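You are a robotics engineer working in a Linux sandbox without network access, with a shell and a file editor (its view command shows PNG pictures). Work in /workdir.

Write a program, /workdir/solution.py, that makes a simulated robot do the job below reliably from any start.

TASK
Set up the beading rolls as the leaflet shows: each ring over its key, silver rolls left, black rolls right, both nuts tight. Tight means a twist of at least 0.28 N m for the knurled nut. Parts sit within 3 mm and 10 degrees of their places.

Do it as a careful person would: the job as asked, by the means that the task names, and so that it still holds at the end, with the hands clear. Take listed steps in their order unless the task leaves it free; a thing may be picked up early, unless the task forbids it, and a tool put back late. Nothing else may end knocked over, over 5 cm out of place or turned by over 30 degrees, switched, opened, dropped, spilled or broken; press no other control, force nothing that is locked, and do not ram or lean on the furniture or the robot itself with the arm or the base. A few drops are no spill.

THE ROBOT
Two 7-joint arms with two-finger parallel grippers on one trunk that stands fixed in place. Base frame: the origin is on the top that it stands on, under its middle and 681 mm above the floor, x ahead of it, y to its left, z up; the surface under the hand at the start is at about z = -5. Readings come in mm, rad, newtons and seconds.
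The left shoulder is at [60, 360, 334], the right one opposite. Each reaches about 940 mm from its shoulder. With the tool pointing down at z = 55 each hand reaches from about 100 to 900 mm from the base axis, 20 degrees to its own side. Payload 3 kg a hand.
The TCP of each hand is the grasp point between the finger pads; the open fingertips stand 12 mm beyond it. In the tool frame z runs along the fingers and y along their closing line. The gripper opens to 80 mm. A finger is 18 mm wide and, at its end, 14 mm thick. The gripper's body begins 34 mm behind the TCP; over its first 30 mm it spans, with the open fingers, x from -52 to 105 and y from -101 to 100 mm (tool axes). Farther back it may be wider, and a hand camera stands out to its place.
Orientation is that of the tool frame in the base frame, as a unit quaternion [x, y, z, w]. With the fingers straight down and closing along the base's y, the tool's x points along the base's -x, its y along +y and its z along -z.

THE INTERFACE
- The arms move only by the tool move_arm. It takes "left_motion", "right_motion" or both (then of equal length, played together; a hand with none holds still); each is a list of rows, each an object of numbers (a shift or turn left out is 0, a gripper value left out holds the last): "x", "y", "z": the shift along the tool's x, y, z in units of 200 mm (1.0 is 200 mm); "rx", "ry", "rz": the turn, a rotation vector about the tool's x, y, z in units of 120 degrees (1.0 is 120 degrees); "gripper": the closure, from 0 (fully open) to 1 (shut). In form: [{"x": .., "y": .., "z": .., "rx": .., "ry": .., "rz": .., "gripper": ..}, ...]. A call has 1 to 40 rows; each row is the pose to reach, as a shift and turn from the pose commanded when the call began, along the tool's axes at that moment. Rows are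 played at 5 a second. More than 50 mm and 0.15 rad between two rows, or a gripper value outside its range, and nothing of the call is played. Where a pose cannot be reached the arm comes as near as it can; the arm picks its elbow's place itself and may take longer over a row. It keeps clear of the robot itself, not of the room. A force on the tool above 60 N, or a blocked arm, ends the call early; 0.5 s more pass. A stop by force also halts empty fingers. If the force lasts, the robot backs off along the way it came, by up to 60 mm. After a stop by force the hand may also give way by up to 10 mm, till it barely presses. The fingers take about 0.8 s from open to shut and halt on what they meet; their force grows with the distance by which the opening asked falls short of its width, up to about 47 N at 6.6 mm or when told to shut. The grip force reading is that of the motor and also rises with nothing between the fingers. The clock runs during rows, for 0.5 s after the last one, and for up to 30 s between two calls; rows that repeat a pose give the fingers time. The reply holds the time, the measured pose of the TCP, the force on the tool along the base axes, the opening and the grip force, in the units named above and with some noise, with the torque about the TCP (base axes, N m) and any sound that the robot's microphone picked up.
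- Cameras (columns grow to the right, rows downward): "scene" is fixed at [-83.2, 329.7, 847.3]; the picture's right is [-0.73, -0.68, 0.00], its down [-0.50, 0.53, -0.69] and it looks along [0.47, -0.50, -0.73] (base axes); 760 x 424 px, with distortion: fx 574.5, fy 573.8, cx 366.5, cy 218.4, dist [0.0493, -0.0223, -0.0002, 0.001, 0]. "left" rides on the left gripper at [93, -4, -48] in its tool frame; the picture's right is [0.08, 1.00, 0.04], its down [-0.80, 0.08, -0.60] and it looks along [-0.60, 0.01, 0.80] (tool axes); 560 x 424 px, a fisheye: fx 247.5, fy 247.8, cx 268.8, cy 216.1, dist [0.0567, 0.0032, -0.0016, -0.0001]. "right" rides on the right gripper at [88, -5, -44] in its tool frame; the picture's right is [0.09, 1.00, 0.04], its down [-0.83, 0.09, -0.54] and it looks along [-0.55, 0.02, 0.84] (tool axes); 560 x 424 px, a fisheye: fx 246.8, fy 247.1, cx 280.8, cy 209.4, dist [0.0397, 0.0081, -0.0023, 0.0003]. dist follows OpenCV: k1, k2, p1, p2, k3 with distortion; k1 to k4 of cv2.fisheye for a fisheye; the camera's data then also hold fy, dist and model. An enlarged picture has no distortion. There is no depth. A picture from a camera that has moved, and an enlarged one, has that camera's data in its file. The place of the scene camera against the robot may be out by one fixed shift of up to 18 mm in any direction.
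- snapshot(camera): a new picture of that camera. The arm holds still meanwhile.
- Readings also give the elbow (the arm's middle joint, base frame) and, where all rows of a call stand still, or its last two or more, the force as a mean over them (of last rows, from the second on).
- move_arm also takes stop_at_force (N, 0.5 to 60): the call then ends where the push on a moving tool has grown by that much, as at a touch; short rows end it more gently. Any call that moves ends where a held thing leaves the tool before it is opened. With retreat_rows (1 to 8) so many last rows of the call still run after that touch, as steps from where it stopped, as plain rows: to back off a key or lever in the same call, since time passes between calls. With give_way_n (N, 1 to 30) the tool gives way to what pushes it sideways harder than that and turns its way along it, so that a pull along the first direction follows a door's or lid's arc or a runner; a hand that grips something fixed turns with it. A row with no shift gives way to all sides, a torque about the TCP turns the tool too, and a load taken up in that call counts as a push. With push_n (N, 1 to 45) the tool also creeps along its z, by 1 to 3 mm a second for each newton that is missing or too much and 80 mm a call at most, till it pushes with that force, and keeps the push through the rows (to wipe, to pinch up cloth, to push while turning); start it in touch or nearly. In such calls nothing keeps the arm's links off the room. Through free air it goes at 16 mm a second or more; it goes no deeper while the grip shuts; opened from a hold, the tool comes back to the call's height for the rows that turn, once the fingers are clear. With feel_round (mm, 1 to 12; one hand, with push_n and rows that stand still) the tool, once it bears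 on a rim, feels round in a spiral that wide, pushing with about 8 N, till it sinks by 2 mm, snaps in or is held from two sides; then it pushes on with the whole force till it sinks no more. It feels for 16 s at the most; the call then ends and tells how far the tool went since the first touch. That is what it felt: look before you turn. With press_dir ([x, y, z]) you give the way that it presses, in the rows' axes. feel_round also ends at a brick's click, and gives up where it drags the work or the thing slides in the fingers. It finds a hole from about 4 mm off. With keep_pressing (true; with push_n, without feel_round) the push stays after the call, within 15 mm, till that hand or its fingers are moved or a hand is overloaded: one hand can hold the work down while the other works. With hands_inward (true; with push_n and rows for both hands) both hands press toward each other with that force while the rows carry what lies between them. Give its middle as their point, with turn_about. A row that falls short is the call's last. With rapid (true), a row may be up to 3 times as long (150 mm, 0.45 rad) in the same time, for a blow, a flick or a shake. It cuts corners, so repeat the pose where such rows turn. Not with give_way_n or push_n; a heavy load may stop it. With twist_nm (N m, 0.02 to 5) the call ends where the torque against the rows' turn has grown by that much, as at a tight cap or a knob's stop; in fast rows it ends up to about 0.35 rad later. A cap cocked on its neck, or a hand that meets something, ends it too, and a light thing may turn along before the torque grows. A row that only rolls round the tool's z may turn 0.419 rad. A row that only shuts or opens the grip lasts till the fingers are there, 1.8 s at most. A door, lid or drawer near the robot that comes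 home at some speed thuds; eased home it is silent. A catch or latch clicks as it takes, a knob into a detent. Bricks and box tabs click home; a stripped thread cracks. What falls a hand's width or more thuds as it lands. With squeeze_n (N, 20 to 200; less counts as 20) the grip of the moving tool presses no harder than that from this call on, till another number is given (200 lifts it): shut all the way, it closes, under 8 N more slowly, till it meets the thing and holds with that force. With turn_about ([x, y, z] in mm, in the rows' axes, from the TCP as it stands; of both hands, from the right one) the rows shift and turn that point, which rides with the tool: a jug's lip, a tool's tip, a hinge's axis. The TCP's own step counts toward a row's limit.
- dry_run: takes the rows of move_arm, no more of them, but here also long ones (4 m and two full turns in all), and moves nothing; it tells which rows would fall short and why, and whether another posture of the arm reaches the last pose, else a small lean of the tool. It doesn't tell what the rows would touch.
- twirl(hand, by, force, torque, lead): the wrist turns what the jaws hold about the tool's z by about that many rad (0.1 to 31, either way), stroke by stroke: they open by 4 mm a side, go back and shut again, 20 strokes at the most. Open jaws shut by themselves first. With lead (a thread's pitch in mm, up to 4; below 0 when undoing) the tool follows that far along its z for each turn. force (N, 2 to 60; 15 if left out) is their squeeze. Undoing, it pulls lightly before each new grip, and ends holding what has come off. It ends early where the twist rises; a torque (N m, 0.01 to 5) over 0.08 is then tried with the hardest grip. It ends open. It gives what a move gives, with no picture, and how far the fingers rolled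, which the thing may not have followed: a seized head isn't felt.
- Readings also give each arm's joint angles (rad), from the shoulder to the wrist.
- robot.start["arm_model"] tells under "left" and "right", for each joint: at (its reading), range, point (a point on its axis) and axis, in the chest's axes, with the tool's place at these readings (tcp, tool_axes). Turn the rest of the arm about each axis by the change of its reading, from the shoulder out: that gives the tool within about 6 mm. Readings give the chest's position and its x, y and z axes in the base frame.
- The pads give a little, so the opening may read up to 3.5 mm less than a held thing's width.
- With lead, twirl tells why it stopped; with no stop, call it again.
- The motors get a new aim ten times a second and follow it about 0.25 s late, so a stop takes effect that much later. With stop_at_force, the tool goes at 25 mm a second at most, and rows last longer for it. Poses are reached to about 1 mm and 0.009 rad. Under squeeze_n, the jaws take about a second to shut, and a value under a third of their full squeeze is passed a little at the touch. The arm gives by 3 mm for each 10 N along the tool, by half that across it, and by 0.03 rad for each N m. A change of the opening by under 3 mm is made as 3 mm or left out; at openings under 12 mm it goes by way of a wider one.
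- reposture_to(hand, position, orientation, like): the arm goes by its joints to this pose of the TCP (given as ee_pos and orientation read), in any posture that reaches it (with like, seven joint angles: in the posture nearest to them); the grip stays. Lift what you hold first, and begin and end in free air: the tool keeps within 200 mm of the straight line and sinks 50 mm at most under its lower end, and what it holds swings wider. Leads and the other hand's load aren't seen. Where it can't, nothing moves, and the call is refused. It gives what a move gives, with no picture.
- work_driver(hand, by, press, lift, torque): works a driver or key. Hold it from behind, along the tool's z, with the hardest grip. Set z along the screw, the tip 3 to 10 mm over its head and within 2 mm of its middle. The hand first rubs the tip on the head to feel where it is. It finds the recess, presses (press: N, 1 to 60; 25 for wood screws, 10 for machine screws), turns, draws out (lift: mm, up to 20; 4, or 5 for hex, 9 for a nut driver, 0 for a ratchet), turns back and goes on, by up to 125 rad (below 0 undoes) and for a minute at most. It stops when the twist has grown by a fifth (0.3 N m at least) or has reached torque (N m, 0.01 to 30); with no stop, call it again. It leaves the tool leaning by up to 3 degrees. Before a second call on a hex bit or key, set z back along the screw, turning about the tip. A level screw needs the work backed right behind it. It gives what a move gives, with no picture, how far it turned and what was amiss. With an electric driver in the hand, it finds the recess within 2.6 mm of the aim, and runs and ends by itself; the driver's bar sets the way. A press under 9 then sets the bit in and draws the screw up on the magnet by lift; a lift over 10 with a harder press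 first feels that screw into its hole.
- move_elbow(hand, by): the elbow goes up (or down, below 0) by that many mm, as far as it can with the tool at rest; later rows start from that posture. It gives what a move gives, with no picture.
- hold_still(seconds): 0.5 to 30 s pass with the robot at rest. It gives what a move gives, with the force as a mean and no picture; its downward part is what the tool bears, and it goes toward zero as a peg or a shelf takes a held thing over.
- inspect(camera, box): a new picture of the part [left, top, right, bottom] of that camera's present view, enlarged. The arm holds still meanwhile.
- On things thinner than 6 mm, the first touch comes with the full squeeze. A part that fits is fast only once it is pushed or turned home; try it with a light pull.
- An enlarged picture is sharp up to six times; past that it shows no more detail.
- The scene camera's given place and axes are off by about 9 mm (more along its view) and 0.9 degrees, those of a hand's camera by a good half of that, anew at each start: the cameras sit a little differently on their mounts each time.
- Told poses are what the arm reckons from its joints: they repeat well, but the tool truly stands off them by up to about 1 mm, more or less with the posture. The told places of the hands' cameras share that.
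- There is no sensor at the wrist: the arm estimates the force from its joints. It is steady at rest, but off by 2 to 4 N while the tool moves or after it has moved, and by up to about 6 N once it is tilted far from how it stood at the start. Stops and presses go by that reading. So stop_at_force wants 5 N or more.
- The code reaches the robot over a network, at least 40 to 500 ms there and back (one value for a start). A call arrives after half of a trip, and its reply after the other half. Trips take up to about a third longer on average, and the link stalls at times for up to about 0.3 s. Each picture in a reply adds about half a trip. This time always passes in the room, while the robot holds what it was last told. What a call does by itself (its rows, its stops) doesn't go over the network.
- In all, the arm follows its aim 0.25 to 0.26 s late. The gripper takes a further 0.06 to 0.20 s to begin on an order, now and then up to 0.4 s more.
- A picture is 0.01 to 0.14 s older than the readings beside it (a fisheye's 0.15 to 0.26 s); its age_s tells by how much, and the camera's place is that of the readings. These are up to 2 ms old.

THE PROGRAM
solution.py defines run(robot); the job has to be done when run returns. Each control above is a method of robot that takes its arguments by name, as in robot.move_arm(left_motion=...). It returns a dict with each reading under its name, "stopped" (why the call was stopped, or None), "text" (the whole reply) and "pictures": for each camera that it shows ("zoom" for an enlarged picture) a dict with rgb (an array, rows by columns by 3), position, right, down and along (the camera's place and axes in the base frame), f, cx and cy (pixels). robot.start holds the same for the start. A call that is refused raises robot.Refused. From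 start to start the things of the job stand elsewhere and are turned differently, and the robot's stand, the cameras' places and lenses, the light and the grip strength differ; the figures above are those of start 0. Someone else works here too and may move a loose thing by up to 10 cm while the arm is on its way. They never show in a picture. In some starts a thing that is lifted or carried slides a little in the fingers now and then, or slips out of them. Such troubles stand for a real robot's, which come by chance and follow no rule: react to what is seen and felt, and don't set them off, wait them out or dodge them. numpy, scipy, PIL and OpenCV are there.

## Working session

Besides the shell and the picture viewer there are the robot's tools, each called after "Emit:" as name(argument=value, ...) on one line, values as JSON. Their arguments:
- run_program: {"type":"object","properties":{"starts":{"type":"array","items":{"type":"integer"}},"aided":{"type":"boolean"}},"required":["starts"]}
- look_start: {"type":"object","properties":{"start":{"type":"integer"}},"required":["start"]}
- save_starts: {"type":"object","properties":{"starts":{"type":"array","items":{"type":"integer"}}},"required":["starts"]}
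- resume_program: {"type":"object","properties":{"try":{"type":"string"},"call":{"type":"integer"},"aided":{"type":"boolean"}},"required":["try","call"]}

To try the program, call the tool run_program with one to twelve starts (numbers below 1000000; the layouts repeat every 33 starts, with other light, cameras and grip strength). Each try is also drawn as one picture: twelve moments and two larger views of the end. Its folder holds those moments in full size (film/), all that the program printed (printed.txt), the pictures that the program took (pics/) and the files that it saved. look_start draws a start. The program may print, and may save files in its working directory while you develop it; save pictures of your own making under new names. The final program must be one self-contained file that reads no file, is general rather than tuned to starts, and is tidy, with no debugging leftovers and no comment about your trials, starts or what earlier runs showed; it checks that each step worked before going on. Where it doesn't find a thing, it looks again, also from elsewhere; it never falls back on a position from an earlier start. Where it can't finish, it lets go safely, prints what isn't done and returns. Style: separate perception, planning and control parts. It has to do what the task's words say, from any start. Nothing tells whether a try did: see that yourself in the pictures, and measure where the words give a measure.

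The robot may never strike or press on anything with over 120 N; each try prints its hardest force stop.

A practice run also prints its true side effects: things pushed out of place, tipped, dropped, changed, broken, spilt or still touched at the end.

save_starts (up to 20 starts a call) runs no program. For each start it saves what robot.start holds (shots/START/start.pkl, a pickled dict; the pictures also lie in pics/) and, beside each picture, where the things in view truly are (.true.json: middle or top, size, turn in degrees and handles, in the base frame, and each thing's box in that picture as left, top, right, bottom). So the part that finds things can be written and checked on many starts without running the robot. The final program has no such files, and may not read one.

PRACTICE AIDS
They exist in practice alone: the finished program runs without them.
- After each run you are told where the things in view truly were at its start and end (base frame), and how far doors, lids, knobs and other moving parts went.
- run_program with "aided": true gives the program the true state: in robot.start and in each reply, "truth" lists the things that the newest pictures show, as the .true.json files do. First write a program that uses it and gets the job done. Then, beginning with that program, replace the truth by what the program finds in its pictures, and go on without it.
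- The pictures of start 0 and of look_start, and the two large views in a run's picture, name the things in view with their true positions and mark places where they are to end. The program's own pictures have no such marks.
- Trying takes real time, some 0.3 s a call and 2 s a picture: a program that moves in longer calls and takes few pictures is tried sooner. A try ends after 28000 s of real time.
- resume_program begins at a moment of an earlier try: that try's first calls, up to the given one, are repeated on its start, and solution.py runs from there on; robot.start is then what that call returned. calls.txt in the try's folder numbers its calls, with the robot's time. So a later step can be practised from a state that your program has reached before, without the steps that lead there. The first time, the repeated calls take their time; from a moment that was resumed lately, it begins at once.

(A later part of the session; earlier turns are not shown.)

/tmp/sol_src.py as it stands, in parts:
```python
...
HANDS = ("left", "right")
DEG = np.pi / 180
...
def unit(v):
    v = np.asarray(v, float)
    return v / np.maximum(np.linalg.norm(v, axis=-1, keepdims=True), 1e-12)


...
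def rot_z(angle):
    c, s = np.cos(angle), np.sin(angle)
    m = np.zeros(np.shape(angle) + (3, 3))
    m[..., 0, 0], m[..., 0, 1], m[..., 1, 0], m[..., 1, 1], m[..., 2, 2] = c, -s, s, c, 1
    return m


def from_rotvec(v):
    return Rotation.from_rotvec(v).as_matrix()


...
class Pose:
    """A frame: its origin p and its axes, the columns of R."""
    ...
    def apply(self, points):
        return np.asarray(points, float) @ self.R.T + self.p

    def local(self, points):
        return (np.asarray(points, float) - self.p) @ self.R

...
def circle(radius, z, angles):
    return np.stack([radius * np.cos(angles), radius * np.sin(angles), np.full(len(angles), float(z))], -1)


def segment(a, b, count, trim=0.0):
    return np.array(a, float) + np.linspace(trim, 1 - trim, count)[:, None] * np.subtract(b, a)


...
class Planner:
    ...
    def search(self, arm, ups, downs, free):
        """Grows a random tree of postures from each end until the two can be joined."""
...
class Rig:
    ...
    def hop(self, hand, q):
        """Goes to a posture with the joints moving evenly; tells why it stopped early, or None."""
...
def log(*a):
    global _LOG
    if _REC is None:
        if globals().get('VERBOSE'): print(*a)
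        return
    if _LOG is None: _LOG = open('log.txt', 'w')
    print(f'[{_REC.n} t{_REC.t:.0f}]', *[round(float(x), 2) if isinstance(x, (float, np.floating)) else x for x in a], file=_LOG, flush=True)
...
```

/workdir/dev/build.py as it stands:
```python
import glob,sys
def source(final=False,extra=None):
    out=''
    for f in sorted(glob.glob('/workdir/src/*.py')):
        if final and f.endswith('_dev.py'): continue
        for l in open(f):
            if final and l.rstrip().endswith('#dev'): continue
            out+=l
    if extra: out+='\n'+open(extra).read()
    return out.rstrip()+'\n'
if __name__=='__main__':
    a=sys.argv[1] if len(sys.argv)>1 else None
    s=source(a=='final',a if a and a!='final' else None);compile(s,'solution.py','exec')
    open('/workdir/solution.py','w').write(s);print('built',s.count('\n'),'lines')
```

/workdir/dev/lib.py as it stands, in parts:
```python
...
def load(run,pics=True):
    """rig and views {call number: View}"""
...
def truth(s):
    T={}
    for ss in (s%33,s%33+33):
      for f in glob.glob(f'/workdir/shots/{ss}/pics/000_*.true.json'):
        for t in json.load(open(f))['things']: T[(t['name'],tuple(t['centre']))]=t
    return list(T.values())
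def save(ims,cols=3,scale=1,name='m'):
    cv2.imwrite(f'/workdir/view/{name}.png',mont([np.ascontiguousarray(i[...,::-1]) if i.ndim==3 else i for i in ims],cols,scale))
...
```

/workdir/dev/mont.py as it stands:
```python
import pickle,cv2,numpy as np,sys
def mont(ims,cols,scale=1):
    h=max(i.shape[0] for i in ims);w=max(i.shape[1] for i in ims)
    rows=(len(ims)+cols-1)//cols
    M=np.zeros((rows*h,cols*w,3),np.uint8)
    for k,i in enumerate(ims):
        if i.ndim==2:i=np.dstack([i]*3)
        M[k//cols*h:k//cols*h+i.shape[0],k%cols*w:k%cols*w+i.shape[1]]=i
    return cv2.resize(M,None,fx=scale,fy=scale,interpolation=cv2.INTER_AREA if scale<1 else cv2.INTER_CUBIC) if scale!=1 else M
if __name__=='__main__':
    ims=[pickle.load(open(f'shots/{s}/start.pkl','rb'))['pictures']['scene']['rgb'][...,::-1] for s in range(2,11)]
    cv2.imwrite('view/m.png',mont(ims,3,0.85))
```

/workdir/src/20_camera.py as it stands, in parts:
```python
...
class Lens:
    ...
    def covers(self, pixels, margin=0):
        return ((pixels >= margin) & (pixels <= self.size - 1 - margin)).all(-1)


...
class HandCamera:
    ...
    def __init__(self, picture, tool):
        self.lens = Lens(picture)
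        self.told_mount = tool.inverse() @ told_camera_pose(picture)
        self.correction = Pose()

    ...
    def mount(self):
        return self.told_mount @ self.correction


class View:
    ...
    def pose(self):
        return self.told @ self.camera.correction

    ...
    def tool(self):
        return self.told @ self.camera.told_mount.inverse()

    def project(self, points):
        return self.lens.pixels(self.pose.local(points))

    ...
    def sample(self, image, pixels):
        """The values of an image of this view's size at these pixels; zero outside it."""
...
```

View /workdir/view/m.png

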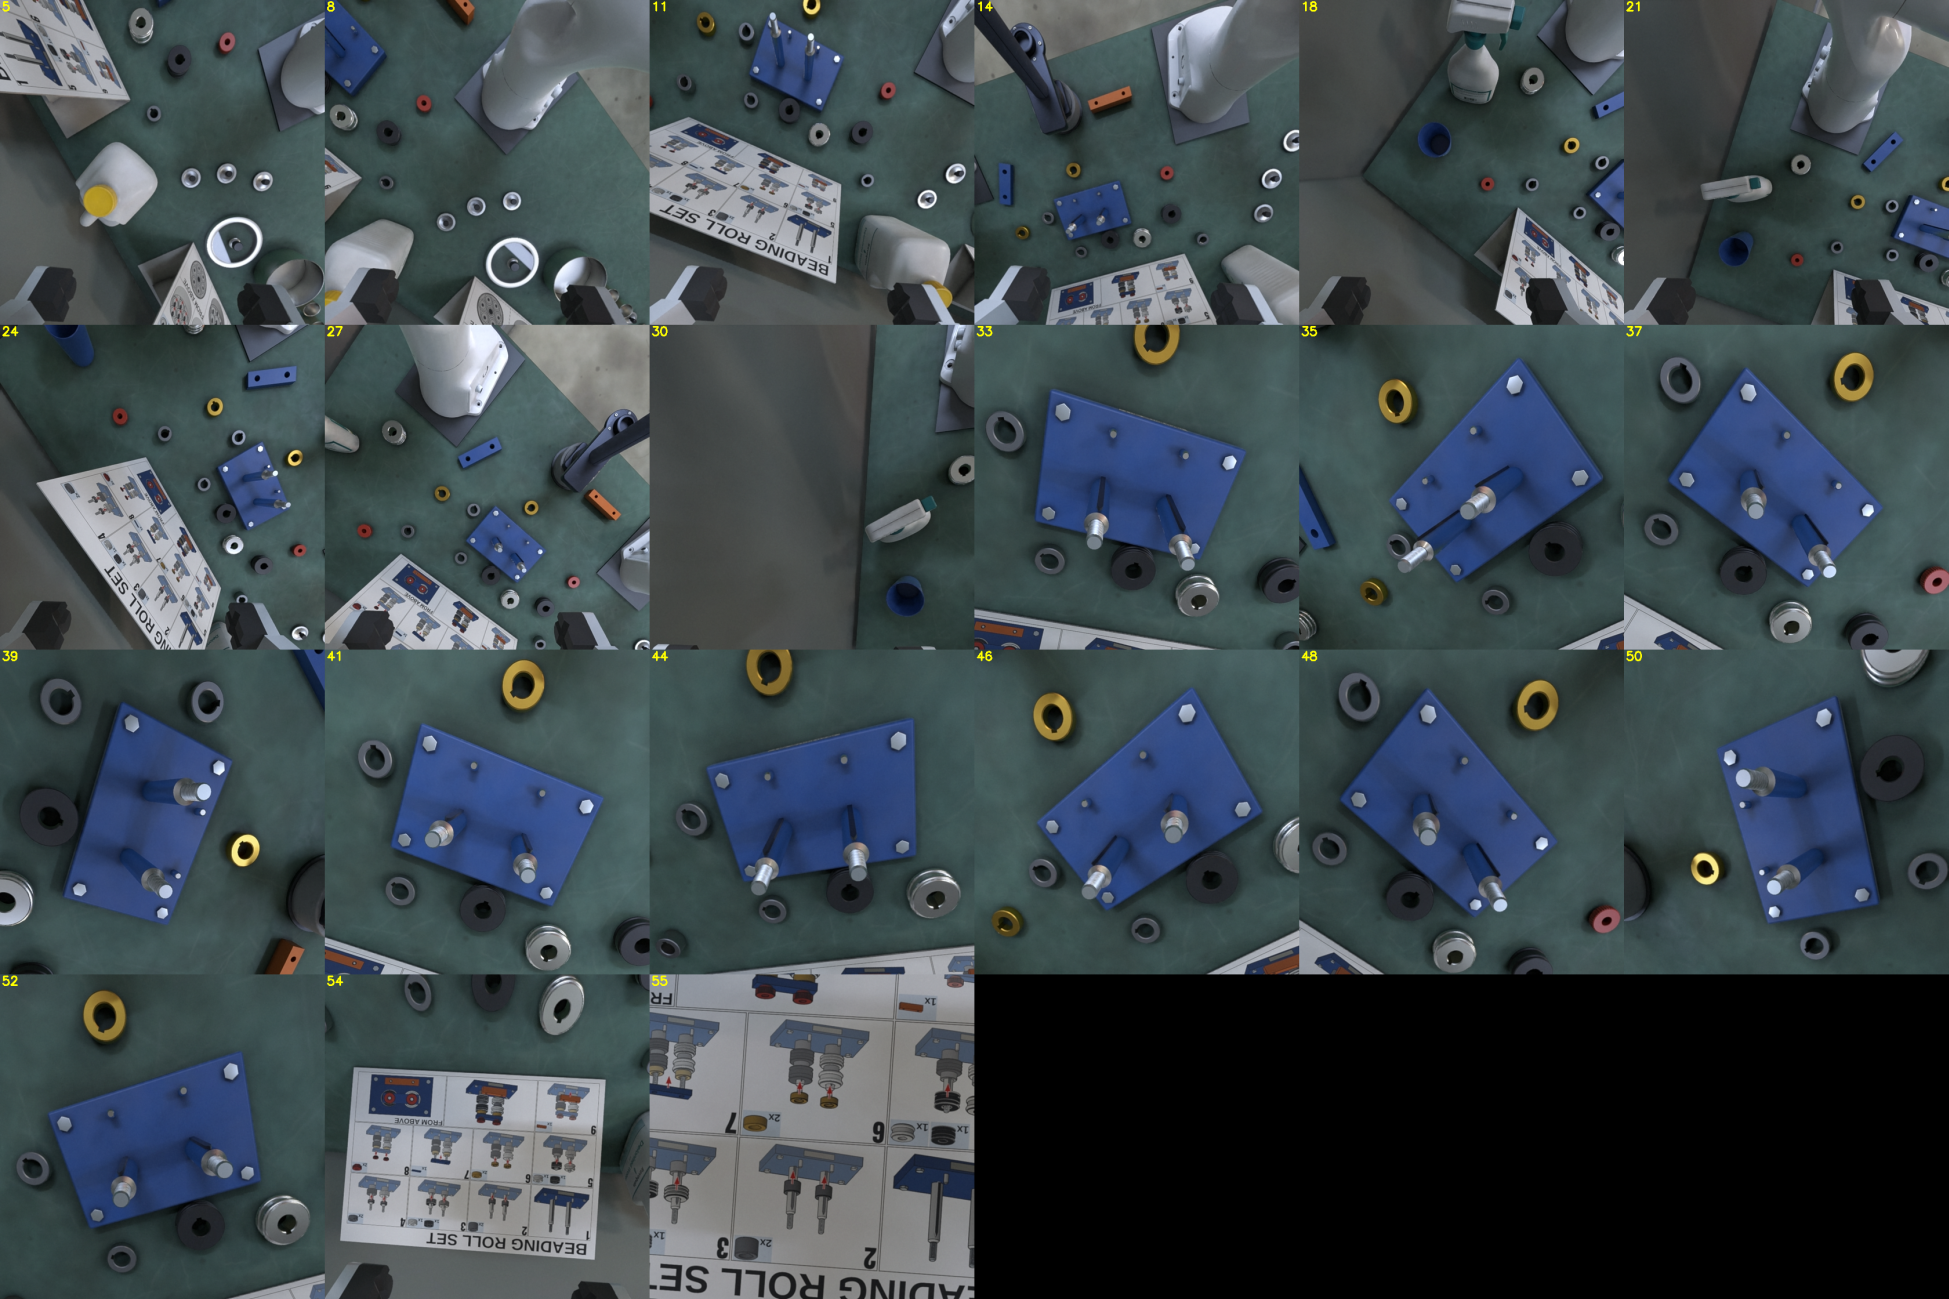

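```bash
cd /workdir; cat > src/22_image.py <<'E'
# ======================================================================================
# Perception: colours and edges
# ======================================================================================

def chroma(rgb):
    """Colour without brightness: the logarithms of green over red and of blue over green."""
    return np.diff(np.log(np.asarray(rgb, np.float32) + 6), axis=-1)


def blueness(rgb):
    """From 0 to 1: how much a colour is that of the blue paint."""
    tone = chroma(rgb)
    return np.clip((np.minimum(tone[..., 1], 0.7 * tone.sum(-1)) - 0.18) / 0.2, 0, 1)


def plane_grid(frame, half, pitch):
    """Points of a square grid on a frame's xy plane; rows run along its x."""
    steps = np.arange(-round(half / pitch), round(half / pitch) + 1) * pitch
    x, y = np.meshgrid(steps, steps, indexing="ij")
    return frame.apply(np.stack([x, y, np.zeros_like(x)], -1))


def ring_kernel(inner, outer):
    """A filter that averages over a ring, its radii in pixels."""
    steps = np.arange(-int(outer) - 1, int(outer) + 2)
    radius = np.hypot(*np.meshgrid(steps, steps))
    kernel = np.clip(np.minimum(outer - radius, radius - inner if inner else 1) + 0.5, 0, 1)
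    return (kernel / kernel.sum()).astype(np.float32)


def hidden_by_fingers(view, points):
    """Which points a finger of the camera's own hand hides."""
    eye = view.camera.mount.p
    sight = view.tool.local(points) - eye
    sight = np.where(np.abs(sight) < 1e-6, 1e-6, sight)
    hidden = np.zeros(sight.shape[:-1], bool)
    half, slack = view.opening / 2, view.camera.doubt
    for side in (-1, 1):
        for low, high in (((-9, half, -10), (9, half + 14, 12)), ((-11, half + 6, -40), (11, half + 27, -6))):
            ends = (np.array([np.subtract(low, slack), np.add(high, slack)]) * [1, side, 1] - eye)
            first, second = ends[0] / sight, ends[1] / sight
            enter, leave = np.minimum(first, second).max(-1), np.maximum(first, second).min(-1)
            hidden |= (enter < leave) & (enter < 1)
    return hidden


class Edges:
    """The edges of one view, to be compared with outlines: arrays of points and tangents, (..., 2, 3)."""

    def __init__(self, view, blur=1.0):
        self.view = view
        shade = cv2.GaussianBlur(np.log(view.rgb.astype(np.float32) + 12), (0, 0), blur)
        self.slope = np.concatenate([cv2.Sobel(shade, cv2.CV_32F, *order, scale=blur / 8)
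                                     for order in ((1, 0), (0, 1))], -1)
        self.grain = max(float(np.median(np.linalg.norm(self.slope[::4, ::4], axis=-1))), 0.004)

    def normals(self, outline):
        pixels = self.view.project(outline[..., 0, :])
        along = unit(self.view.project(outline[..., 0, :] + 0.05 * outline[..., 1, :]) - pixels)
        return pixels, along[..., ::-1] * [1, -1]

    def strength(self, pixels, normals):
        """How strongly the colour changes along the normals, in units of the picture's grain."""
        dx, dy = self.view.sample(self.slope[..., :3], pixels), self.view.sample(self.slope[..., 3:], pixels)
        nx, ny = normals[..., :1], normals[..., 1:]
        across, along = np.linalg.norm(dx * nx + dy * ny, axis=-1), np.linalg.norm(dx * ny - dy * nx, axis=-1)
        return np.maximum(across - along, 0) / self.grain

    def visible(self, outline):
        points = outline[..., 0, :]
        return self.view.lens.covers(self.view.project(points), 3) & ~hidden_by_fingers(self.view, points)

    def support(self, outline):
        """From 0 to 1: how well edges bear out each point of an outline."""
        strength = self.strength(*self.normals(outline))
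        return strength ** 2 / (strength ** 2 + 9)

    def nearest(self, outline, reach):
        """For each point of an outline the best edge within `reach` pixels: its place, normal and weight."""
        pixels, normals = self.normals(outline)
        offsets = np.linspace(-reach, reach, int(4 * reach) + 3)
        strength = self.strength(pixels[:, None] + offsets[:, None] * normals[:, None], normals[:, None])
        before, middle, after = strength[:, :-2], strength[:, 1:-1], strength[:, 2:]
        merit = middle / (middle + 6) * np.exp(-(offsets[1:-1] / reach) ** 2)
        merit = np.where((middle >= before) & (middle > after), merit, 0)
        at = np.arange(len(pixels)), merit.argmax(1)
        between = 0.5 * (after[at] - before[at]) / np.maximum(2 * middle[at] - before[at] - after[at], 1e-6)
        offset = offsets[1:-1][at[1]] + np.clip(between, -1, 1) * (offsets[1] - offsets[0])
        weight = np.where(merit[at] > 0, middle[at] ** 2 / (middle[at] ** 2 + 9), 0)
        return pixels + offset[:, None] * normals, normals, weight


def arc_outline(radius, z, angles, centre=(0, 0)):
    points = circle(radius, z, angles) + [centre[0], centre[1], 0]
    return np.stack([points, circle(1, 0, angles + np.pi / 2)], 1)


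def line_outline(a, b, count, trim=0.1):
    return np.stack([segment(a, b, count, trim), np.tile(unit(np.subtract(b, a)), (count, 1))], 1)


def placed(outline, pose):
    return outline @ pose.R.T + np.array([pose.p, np.zeros(3)])


def full_turn(count):
    return np.arange(count) * 2 * np.pi / count


def fit_outline(edge_sets, outline_of, guess, doubt, reaches):
    """Adjusts the numbers `guess`, each good to about `doubt`, till outline_of(numbers, view) lies on edges.

    Returns the numbers and, for each view, how well each visible point is borne out (NaN if hidden).
    """
    guess, doubt = np.array(guess, float), np.array(doubt, float)
    change = np.zeros(len(guess))

    def misses(matches, numbers):
        return [((edges.view.project(outline_of(numbers, edges.view)[:, 0]) - found) * normals).sum(-1)
                for edges, found, normals, _, _ in matches]

    def residuals(trial, matches):
        apart = misses(matches, guess + trial * doubt)
        return np.concatenate([miss * match[3] * match[4] for miss, match in zip(apart, matches)] + [0.5 * trial])

    for reach in reaches:
        matches = []
        for edges in edge_sets:
            outline = outline_of(guess + change * doubt, edges.view)
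            matches.append((edges, *edges.nearest(outline, reach), edges.visible(outline)))
        change = least_squares(residuals, change, loss="cauchy", f_scale=max(0.2 * reach, 0.5), max_nfev=8,
                               diff_step=None, args=(matches,)).x
    numbers = guess + change * doubt
    borne = [np.where(match[4], match[3] * np.exp(-(miss / (0.6 * reaches[-1])) ** 2), np.nan)
             for miss, match in zip(misses(matches, numbers), matches)]
    return numbers, borne


E
sed -i 's/        self.correction = Pose()$/        self.correction = Pose()\n        self.doubt = 8.0/' src/20_camera.py
cat > dev/ba0.py <<'E'
exec(open('/workdir/dev/lib.py').read())
import re
def bolts(view,B,z):
    G=plane_grid(Pose([B[0],B[1],z]),140,.5);im=view.sample(view.rgb,view.project(G));bl=blueness(cv2.GaussianBlur(im,(0,0),1))
    S=cv2.filter2D(bl,-1,ring_kernel(17,22))-cv2.filter2D(bl,-1,ring_kernel(0,10))
    pk=np.argwhere((S==ndimage.maximum_filter(S+0,15))&(S>.75))
    lab,n=ndimage.label(bl<.5);out=[]
    for l in set(lab[tuple(pk.T)]):
        if l==0: continue
        m=lab==l;out.append((G[m].mean(0),m.sum()/4))
    return im.astype(np.uint8),out
ims=[]
for run in ['009_start2','009_start28','009_start1','009_start8']:
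    rig,V=load('/workdir/runs/'+run);txt=open(f'/workdir/runs/{run}/log.txt').read()
    m=re.search(r'\[(\d+) t\d+\] base \[(.*?)\]',txt);B=np.array(m[2].split(),float);V=[v for n,v in V.items() if n>int(m[1])][:-2]
    obs=[]
    for v in V:
        im,o=bolts(v,B,17)
        for p,a in o:
            d=p-B
            if 35<abs(d[0])<70 and 65<abs(d[1])<115 and 80<a<200: obs.append((v,int(d[0]>0)*2+int(d[1]>0),v.project(p)))
    P0=np.array([B+[i*50,j*85,5] for i in(-1,1) for j in(-1,1)])
    def res(x):
        for i,h in enumerate(HANDS): rig.cameras[h].correction=Pose(x[6*i:6*i+3],from_rotvec(x[6*i+3:6*i+6]*DEG))
        P=P0+x[12:].reshape(4,3)
        return np.r_[np.concatenate([v.project(P[k])-u for v,k,u in obs]),x[:12]/np.tile([5,5,5,.5,.5,.5],2)*.5]
    r=least_squares(res,np.zeros(24),loss='soft_l1');e=res(r.x)[:-12].reshape(-1,2);P=P0+r.x[12:].reshape(4,3)
    print(run,len(obs),'rms',e.std().round(2),r.x[:12]);
    if run=='009_start2':
        for v in V: print(v.hand,np.array([ee for (w,k,u),ee in zip(obs,e) if w is v]).ravel())
    c=P.mean(0);d=P[1]-P[0]+P[3]-P[2];F=Pose(c,rot_z(np.arctan2(-d[0],d[1])));print(c,F.yaw/DEG,F.local(P).ravel())
    T={t['name']:t for t in truth(int(run.split('start')[1]))};print(T['steady bridge']['size'],T['rim guide']['size'],T['rim guide']['foot_top_z'])
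    s=abs(F.local(P)[0,1])/80;E=[Edges(v) for v in V]
    # discs
    for name,x0,r0,zs in (('pin',(-45,-25),3,np.arange(4,24,1.)),('top',(0,22),5,np.arange(115,185,1.)),('shoulder',(0,22),9,np.arange(85,135,1.))):
        best=[]
        for side in(1,-1):
            g=np.stack(np.meshgrid(np.arange(*x0,1.)*s,side*np.arange(24,40,1.)*s,zs,indexing='ij'),-1).reshape(-1,3)
            O=np.tile(arc_outline(r0*s,0,full_turn(12)),(len(g),1,1,1));O[:,:,0]+=g[:,None];O=placed(O,F)
            sc=sum(e.support(O).mean(-1) for e in E);p=g[sc.argmax()]
            x,b=fit_outline(E,lambda x,v:placed(arc_outline(x[3],x[2],full_turn(32),x[:2]),F),[*p,r0*s],[3,3,3,1],[3,2,2])
            print(name,x,'/s',x/s,np.nanmean(b).round(2))
E
python3 dev/ba0.py
```

```text
009_start2 36 rms 0.77 [-4.34  2.44  0.69  0.07 -0.1  -0.18  0.3   4.9  -3.31  0.47 -0.55 -0.06]
right [-2.68 -0.07 -3.55  0.31 -3.28  0.86]
right [0.4  0.3  0.47 0.05 0.92 0.43 0.56 0.1 ]
right [ 0.17 -0.96  0.05 -0.62  0.03 -0.26]
right [ 0.38  0.36 -0.3  -0.47 -0.06  0.15 -0.11 -0.64]
right [ 0.03  0.07  0.26 -0.07 -0.04  0.15  0.64  0.18]
left [-0.4   0.03 -0.33 -0.14 -0.74 -0.19]
left [ 0.14 -0.06 -0.17 -0.02 -0.16 -0.01]
left [ 0.99  0.69  0.93  0.02  1.01  0.59  0.97 -0.01]
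left [ 0.27 -0.24 -0.22  0.26 -0.01 -0.82 -0.11 -0.22]
left [-0.04  0.08 -0.53  0.08 -0.26  0.02 -0.67 -0.09]
[ 288.53 -126.37   23.12] 1.4602914971977248 [-45.65 -77.57  -0.14 -45.54  77.56   0.14  45.65 -77.57   0.05  45.54  77.58  -0.06]
[104.0, 29.0, 15.0] [99.0, 20.0, 29.0] [-1.0, 28.0]
pin [-41.78  32.85  13.46   2.61] /s [-43.09  33.89  13.88   2.69] 0.79
pin [-41.75 -32.74  13.63   2.62] /s [-43.06 -33.77  14.06   2.71] 0.79
top [  9.37  33.23 136.62   4.58] /s [  9.66  34.27 140.91   4.73] 0.62
top [  9.43 -32.55 136.98   4.6 ] /s [  9.73 -33.57 141.28   4.75] 0.54
shoulder [  9.31  33.05 100.47   9.  ] /s [  9.6   34.09 103.62   9.28] 0.5
shoulder [  9.28 -32.55 100.6    9.05] /s [  9.58 -33.57 103.75   9.34] 0.51
009_start28 38 rms 0.44 [-1.96 -0.54  8.17 -0.11 -0.07  0.77  0.09  4.15 -4.    0.07 -0.35  0.6 ]
[267.17   1.4   19.19] -0.8217038824327788 [-47.03 -79.92   0.12 -47.01  79.9    0.07  47.03 -79.95  -0.16  47.01  79.97  -0.04]
[109.0, 30.0, 14.0] [104.0, 21.0, 27.0] [-4.0, 22.0]
pin [-43.21  33.85  11.88   2.74] /s [-43.25  33.89  11.89   2.74] 0.87
pin [-43.19 -33.87  11.85   2.75] /s [-43.23 -33.91  11.86   2.75] 0.83
top [  9.64  33.95 124.76   4.79] /s [  9.65  33.98 124.87   4.8 ] 0.57
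top [  9.29 -33.62 123.64   5.22] /s [  9.3  -33.65 123.76   5.23] 0.51
shoulder [ 9.68 33.92 91.55  9.42] /s [ 9.68 33.95 91.64  9.43] 0.5
shoulder [  9.51 -33.88  91.8    9.37] /s [  9.52 -33.91  91.89   9.38] 0.49
009_start1 6 rms 0.11 [-0.87 -0.51 -0.04 -0.03 -0.   -0.04  0.   -0.    0.    0.   -0.   -0.  ]
[ 311.37 -232.05   18.81] -4.308140015242359 [-73.09 -88.51 -13.2  -49.73  78.01   7.38  73.09 -85.7   -1.81  49.73  96.21   7.63]
[117.0, 32.0, 18.0] [111.0, 22.0, 34.0] [-3.0, 31.0]
pin [-36.88  29.91  22.69   2.97] /s [-33.33  27.03  20.5    2.68] 0.41
pin [-26.74 -40.29   7.03   3.22] /s [-24.17 -36.41   6.35   2.91] 0.15
top [ 19.01  41.03 165.17   5.79] /s [ 17.18  37.08 149.28   5.23] 0.17
top [ 21.96 -31.5  129.77   5.51] /s [ 19.85 -28.47 117.29   4.98] 0.14
shoulder [ 19.02  41.12 125.35  10.14] /s [ 17.19  37.17 113.29   9.17] 0.26
shoulder [ 22.8  -31.98 135.44  10.1 ] /s [ 20.61 -28.9  122.41   9.13] 0.12
009_start8 11 rms 0.11 [-3.13 -1.82 -7.51  0.13 -0.15  0.13 -3.34  4.43  6.53 -0.02 -0.33  0.02]
[ 353.45 -446.36   22.36] -9.892579786481237 [ -51.85 -106.81    2.02  -14.74  101.82   -6.01   51.85  -85.39    1.18   14.74   90.38    2.81]
[123.0, 34.0, 16.0] [116.0, 23.0, 29.0] [-1.0, 28.0]
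pin [-35.99  40.43  14.83   4.04] /s [-26.96  30.28  11.11   3.03] 0.09
pin [-58.18 -55.17  15.31   3.1 ] /s [-43.57 -41.32  11.47   2.32] 0.73
top [  4.21  39.63 126.03   6.44] /s [ 3.15 29.68 94.39  4.82] 0.18
top [ -0.02 -43.04 137.4    6.16] /s [ -0.01 -32.24 102.91   4.61] 0.48
shoulder [ 28.14  35.74 124.58  11.85] /s [21.08 26.77 93.31  8.88] 0.17
shoulder [ -0.05 -43.28 103.51  10.7 ] /s [ -0.04 -32.41  77.53   8.02] 0.43
```

```bash
cd /workdir
cat > dev/tones.py <<'E'
exec(open('/workdir/dev/lib.py').read())
import collections
A=collections.defaultdict(list);ims=[]
# start pictures of all starts (hand cameras) give mat tones; survey runs give part tones
for s in range(36):
    d=pickle.load(open(f'/workdir/shots/{s}/start.pkl','rb'))
    for h in HANDS:
        im=cv2.GaussianBlur(d['pictures'][h]['rgb'],(0,0),1.5);t=chroma(im);m=(t[...,0]-t[...,1]>.15)&(t[...,0]>0.03)&(t[...,1]>-.6)
        if m.mean()>.03: A['mat0'].append(np.r_[np.median(t[m],0),np.median(im[m][:,1])])
        A['palm0'].append(np.r_[np.median(t[412:420,230:330].reshape(-1,2),0),im[415,280,1]])
for run in sorted(glob.glob('/workdir/runs/009*')):
    rig,V=load(run);T=truth(int(run.split('start')[1]))
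    for n,v in list(V.items())[:9]:
        im=cv2.GaussianBlur(v.rgb,(0,0),.7);t=chroma(im);m=(t[...,0]-t[...,1]>.15)&(t[...,0]>0.03)&(t[...,1]>-.6)
        print(run[-3:],v.hand,np.median(t[m],0),np.median(im[m],0),end=' | ') if n in list(V)[2:7:4] else 0
    v=list(V.values())[6];t=chroma(cv2.GaussianBlur(v.rgb,(0,0),.7))
    ims+=[v.rgb,np.clip(np.dstack([t[...,0]*300+100,(t[...,0]-t[...,1])*250+60,t[...,1]*300+128]),0,255).astype(np.uint8)]
print()
for k,v in A.items(): print(k,np.percentile(v,[0,10,50,90,100],axis=0).T)
save(ims,4,.85)
E
python3 dev/tones.py
```

```text
rt1 left [ 0.31 -0.22] [67. 92. 74.] | rt1 right [ 0.31 -0.24] [69. 95. 75.] | rt2 left [ 0.38 -0.17] [59. 83. 69.] | rt2 right [ 0.39 -0.18] [60. 87. 72.] | t28 left [ 0.25 -0.01] [59. 76. 75.] | t28 right [ 0.25 -0.01] [57. 75. 74.] | rt8 left [ 0.27 -0.11] [70. 93. 83.] | rt8 right [ 0.24 -0.11] [67. 87. 76.] | 
mat0 [[  0.11   0.15   0.25   0.34   0.44]
 [ -0.25  -0.2   -0.12  -0.04   0.04]
 [ 26.    61.2   78.    94.8  111.  ]]
palm0 [[ -0.09  -0.04   0.03   0.1    0.17]
 [ -0.14  -0.09  -0.03   0.04   0.08]
 [ 36.    42.1   65.   114.8  149.  ]]
```

View /workdir/view/m.png

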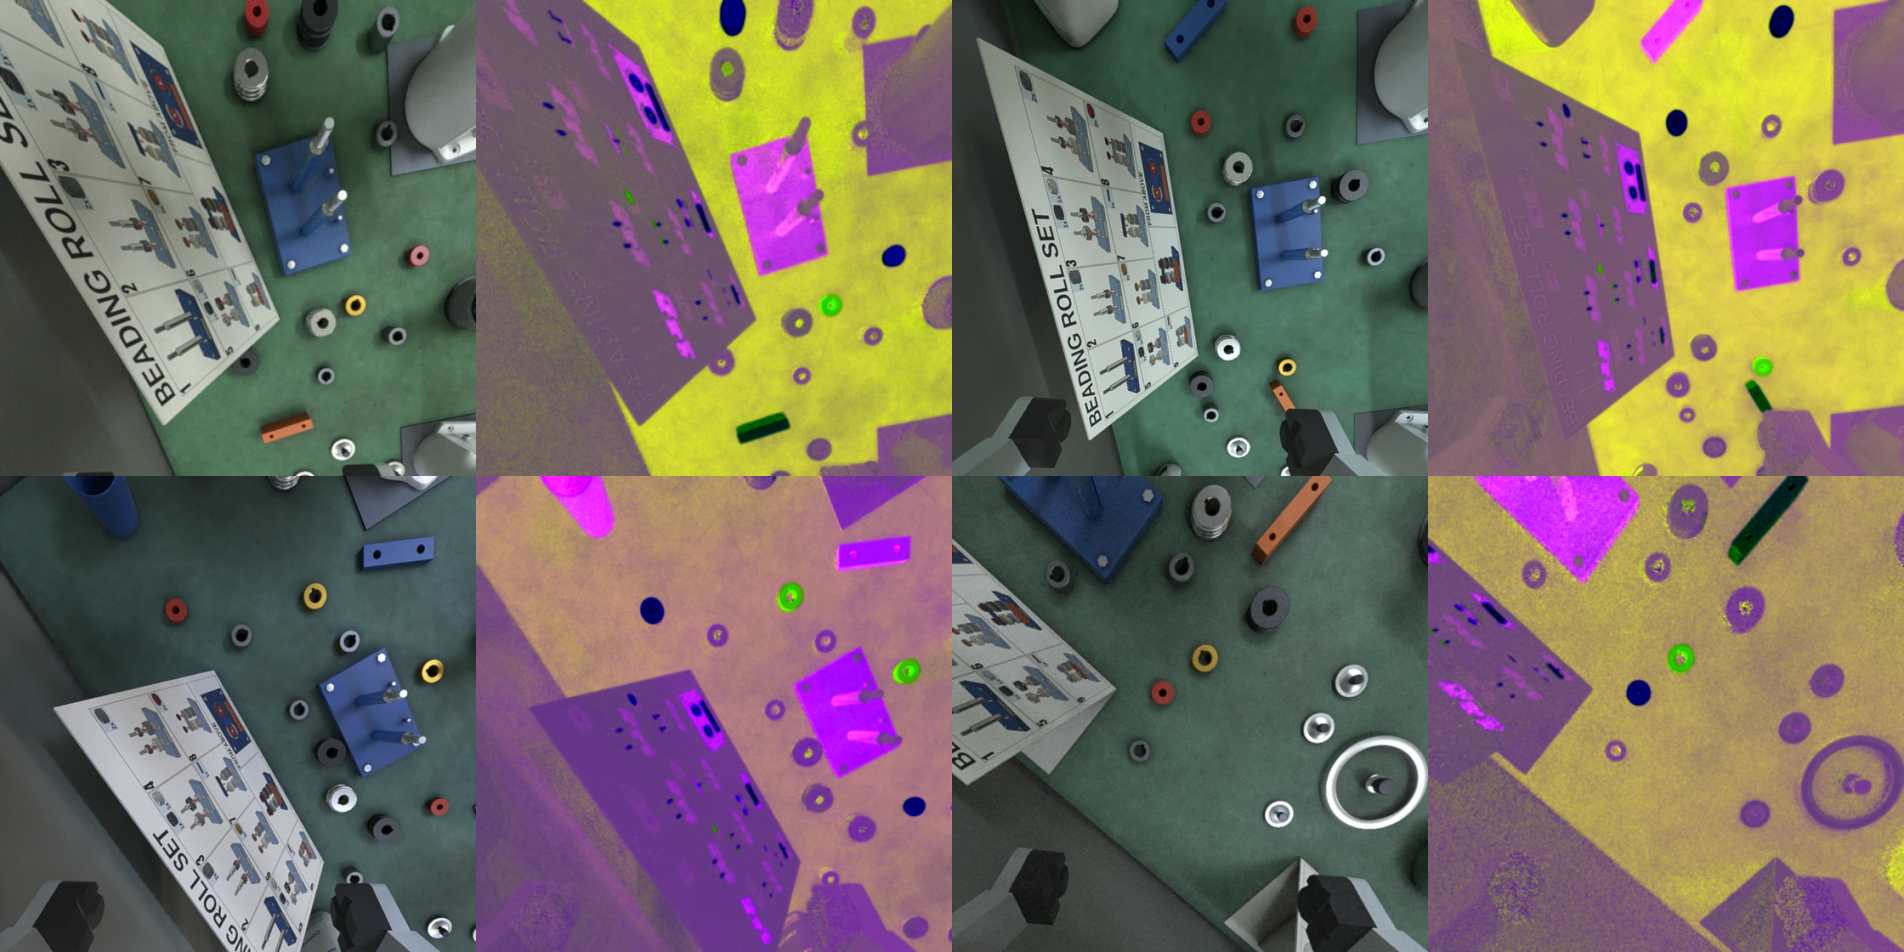

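```bash
cd /workdir; python3 - <<'E'
exec(open('dev/lib.py').read())
rig,V=load('009_start28');ims=[]
for n,P in((33,[277,-33,132]),(35,[277,35,132]),(39,[277,35,132]),(44,[277,35,132]),(41,[224,35,25]),(50,[224,35,25])):
    u=V[n].project(np.array(P,float)).astype(int);r=55 if P[2]>50 else 28
    ims.append(cv2.resize(V[n].rgb[u[1]-r:u[1]+r,u[0]-r:u[0]+r],(330,330),interpolation=cv2.INTER_CUBIC))
save(ims,6)
E
```

```text
(no output)
```

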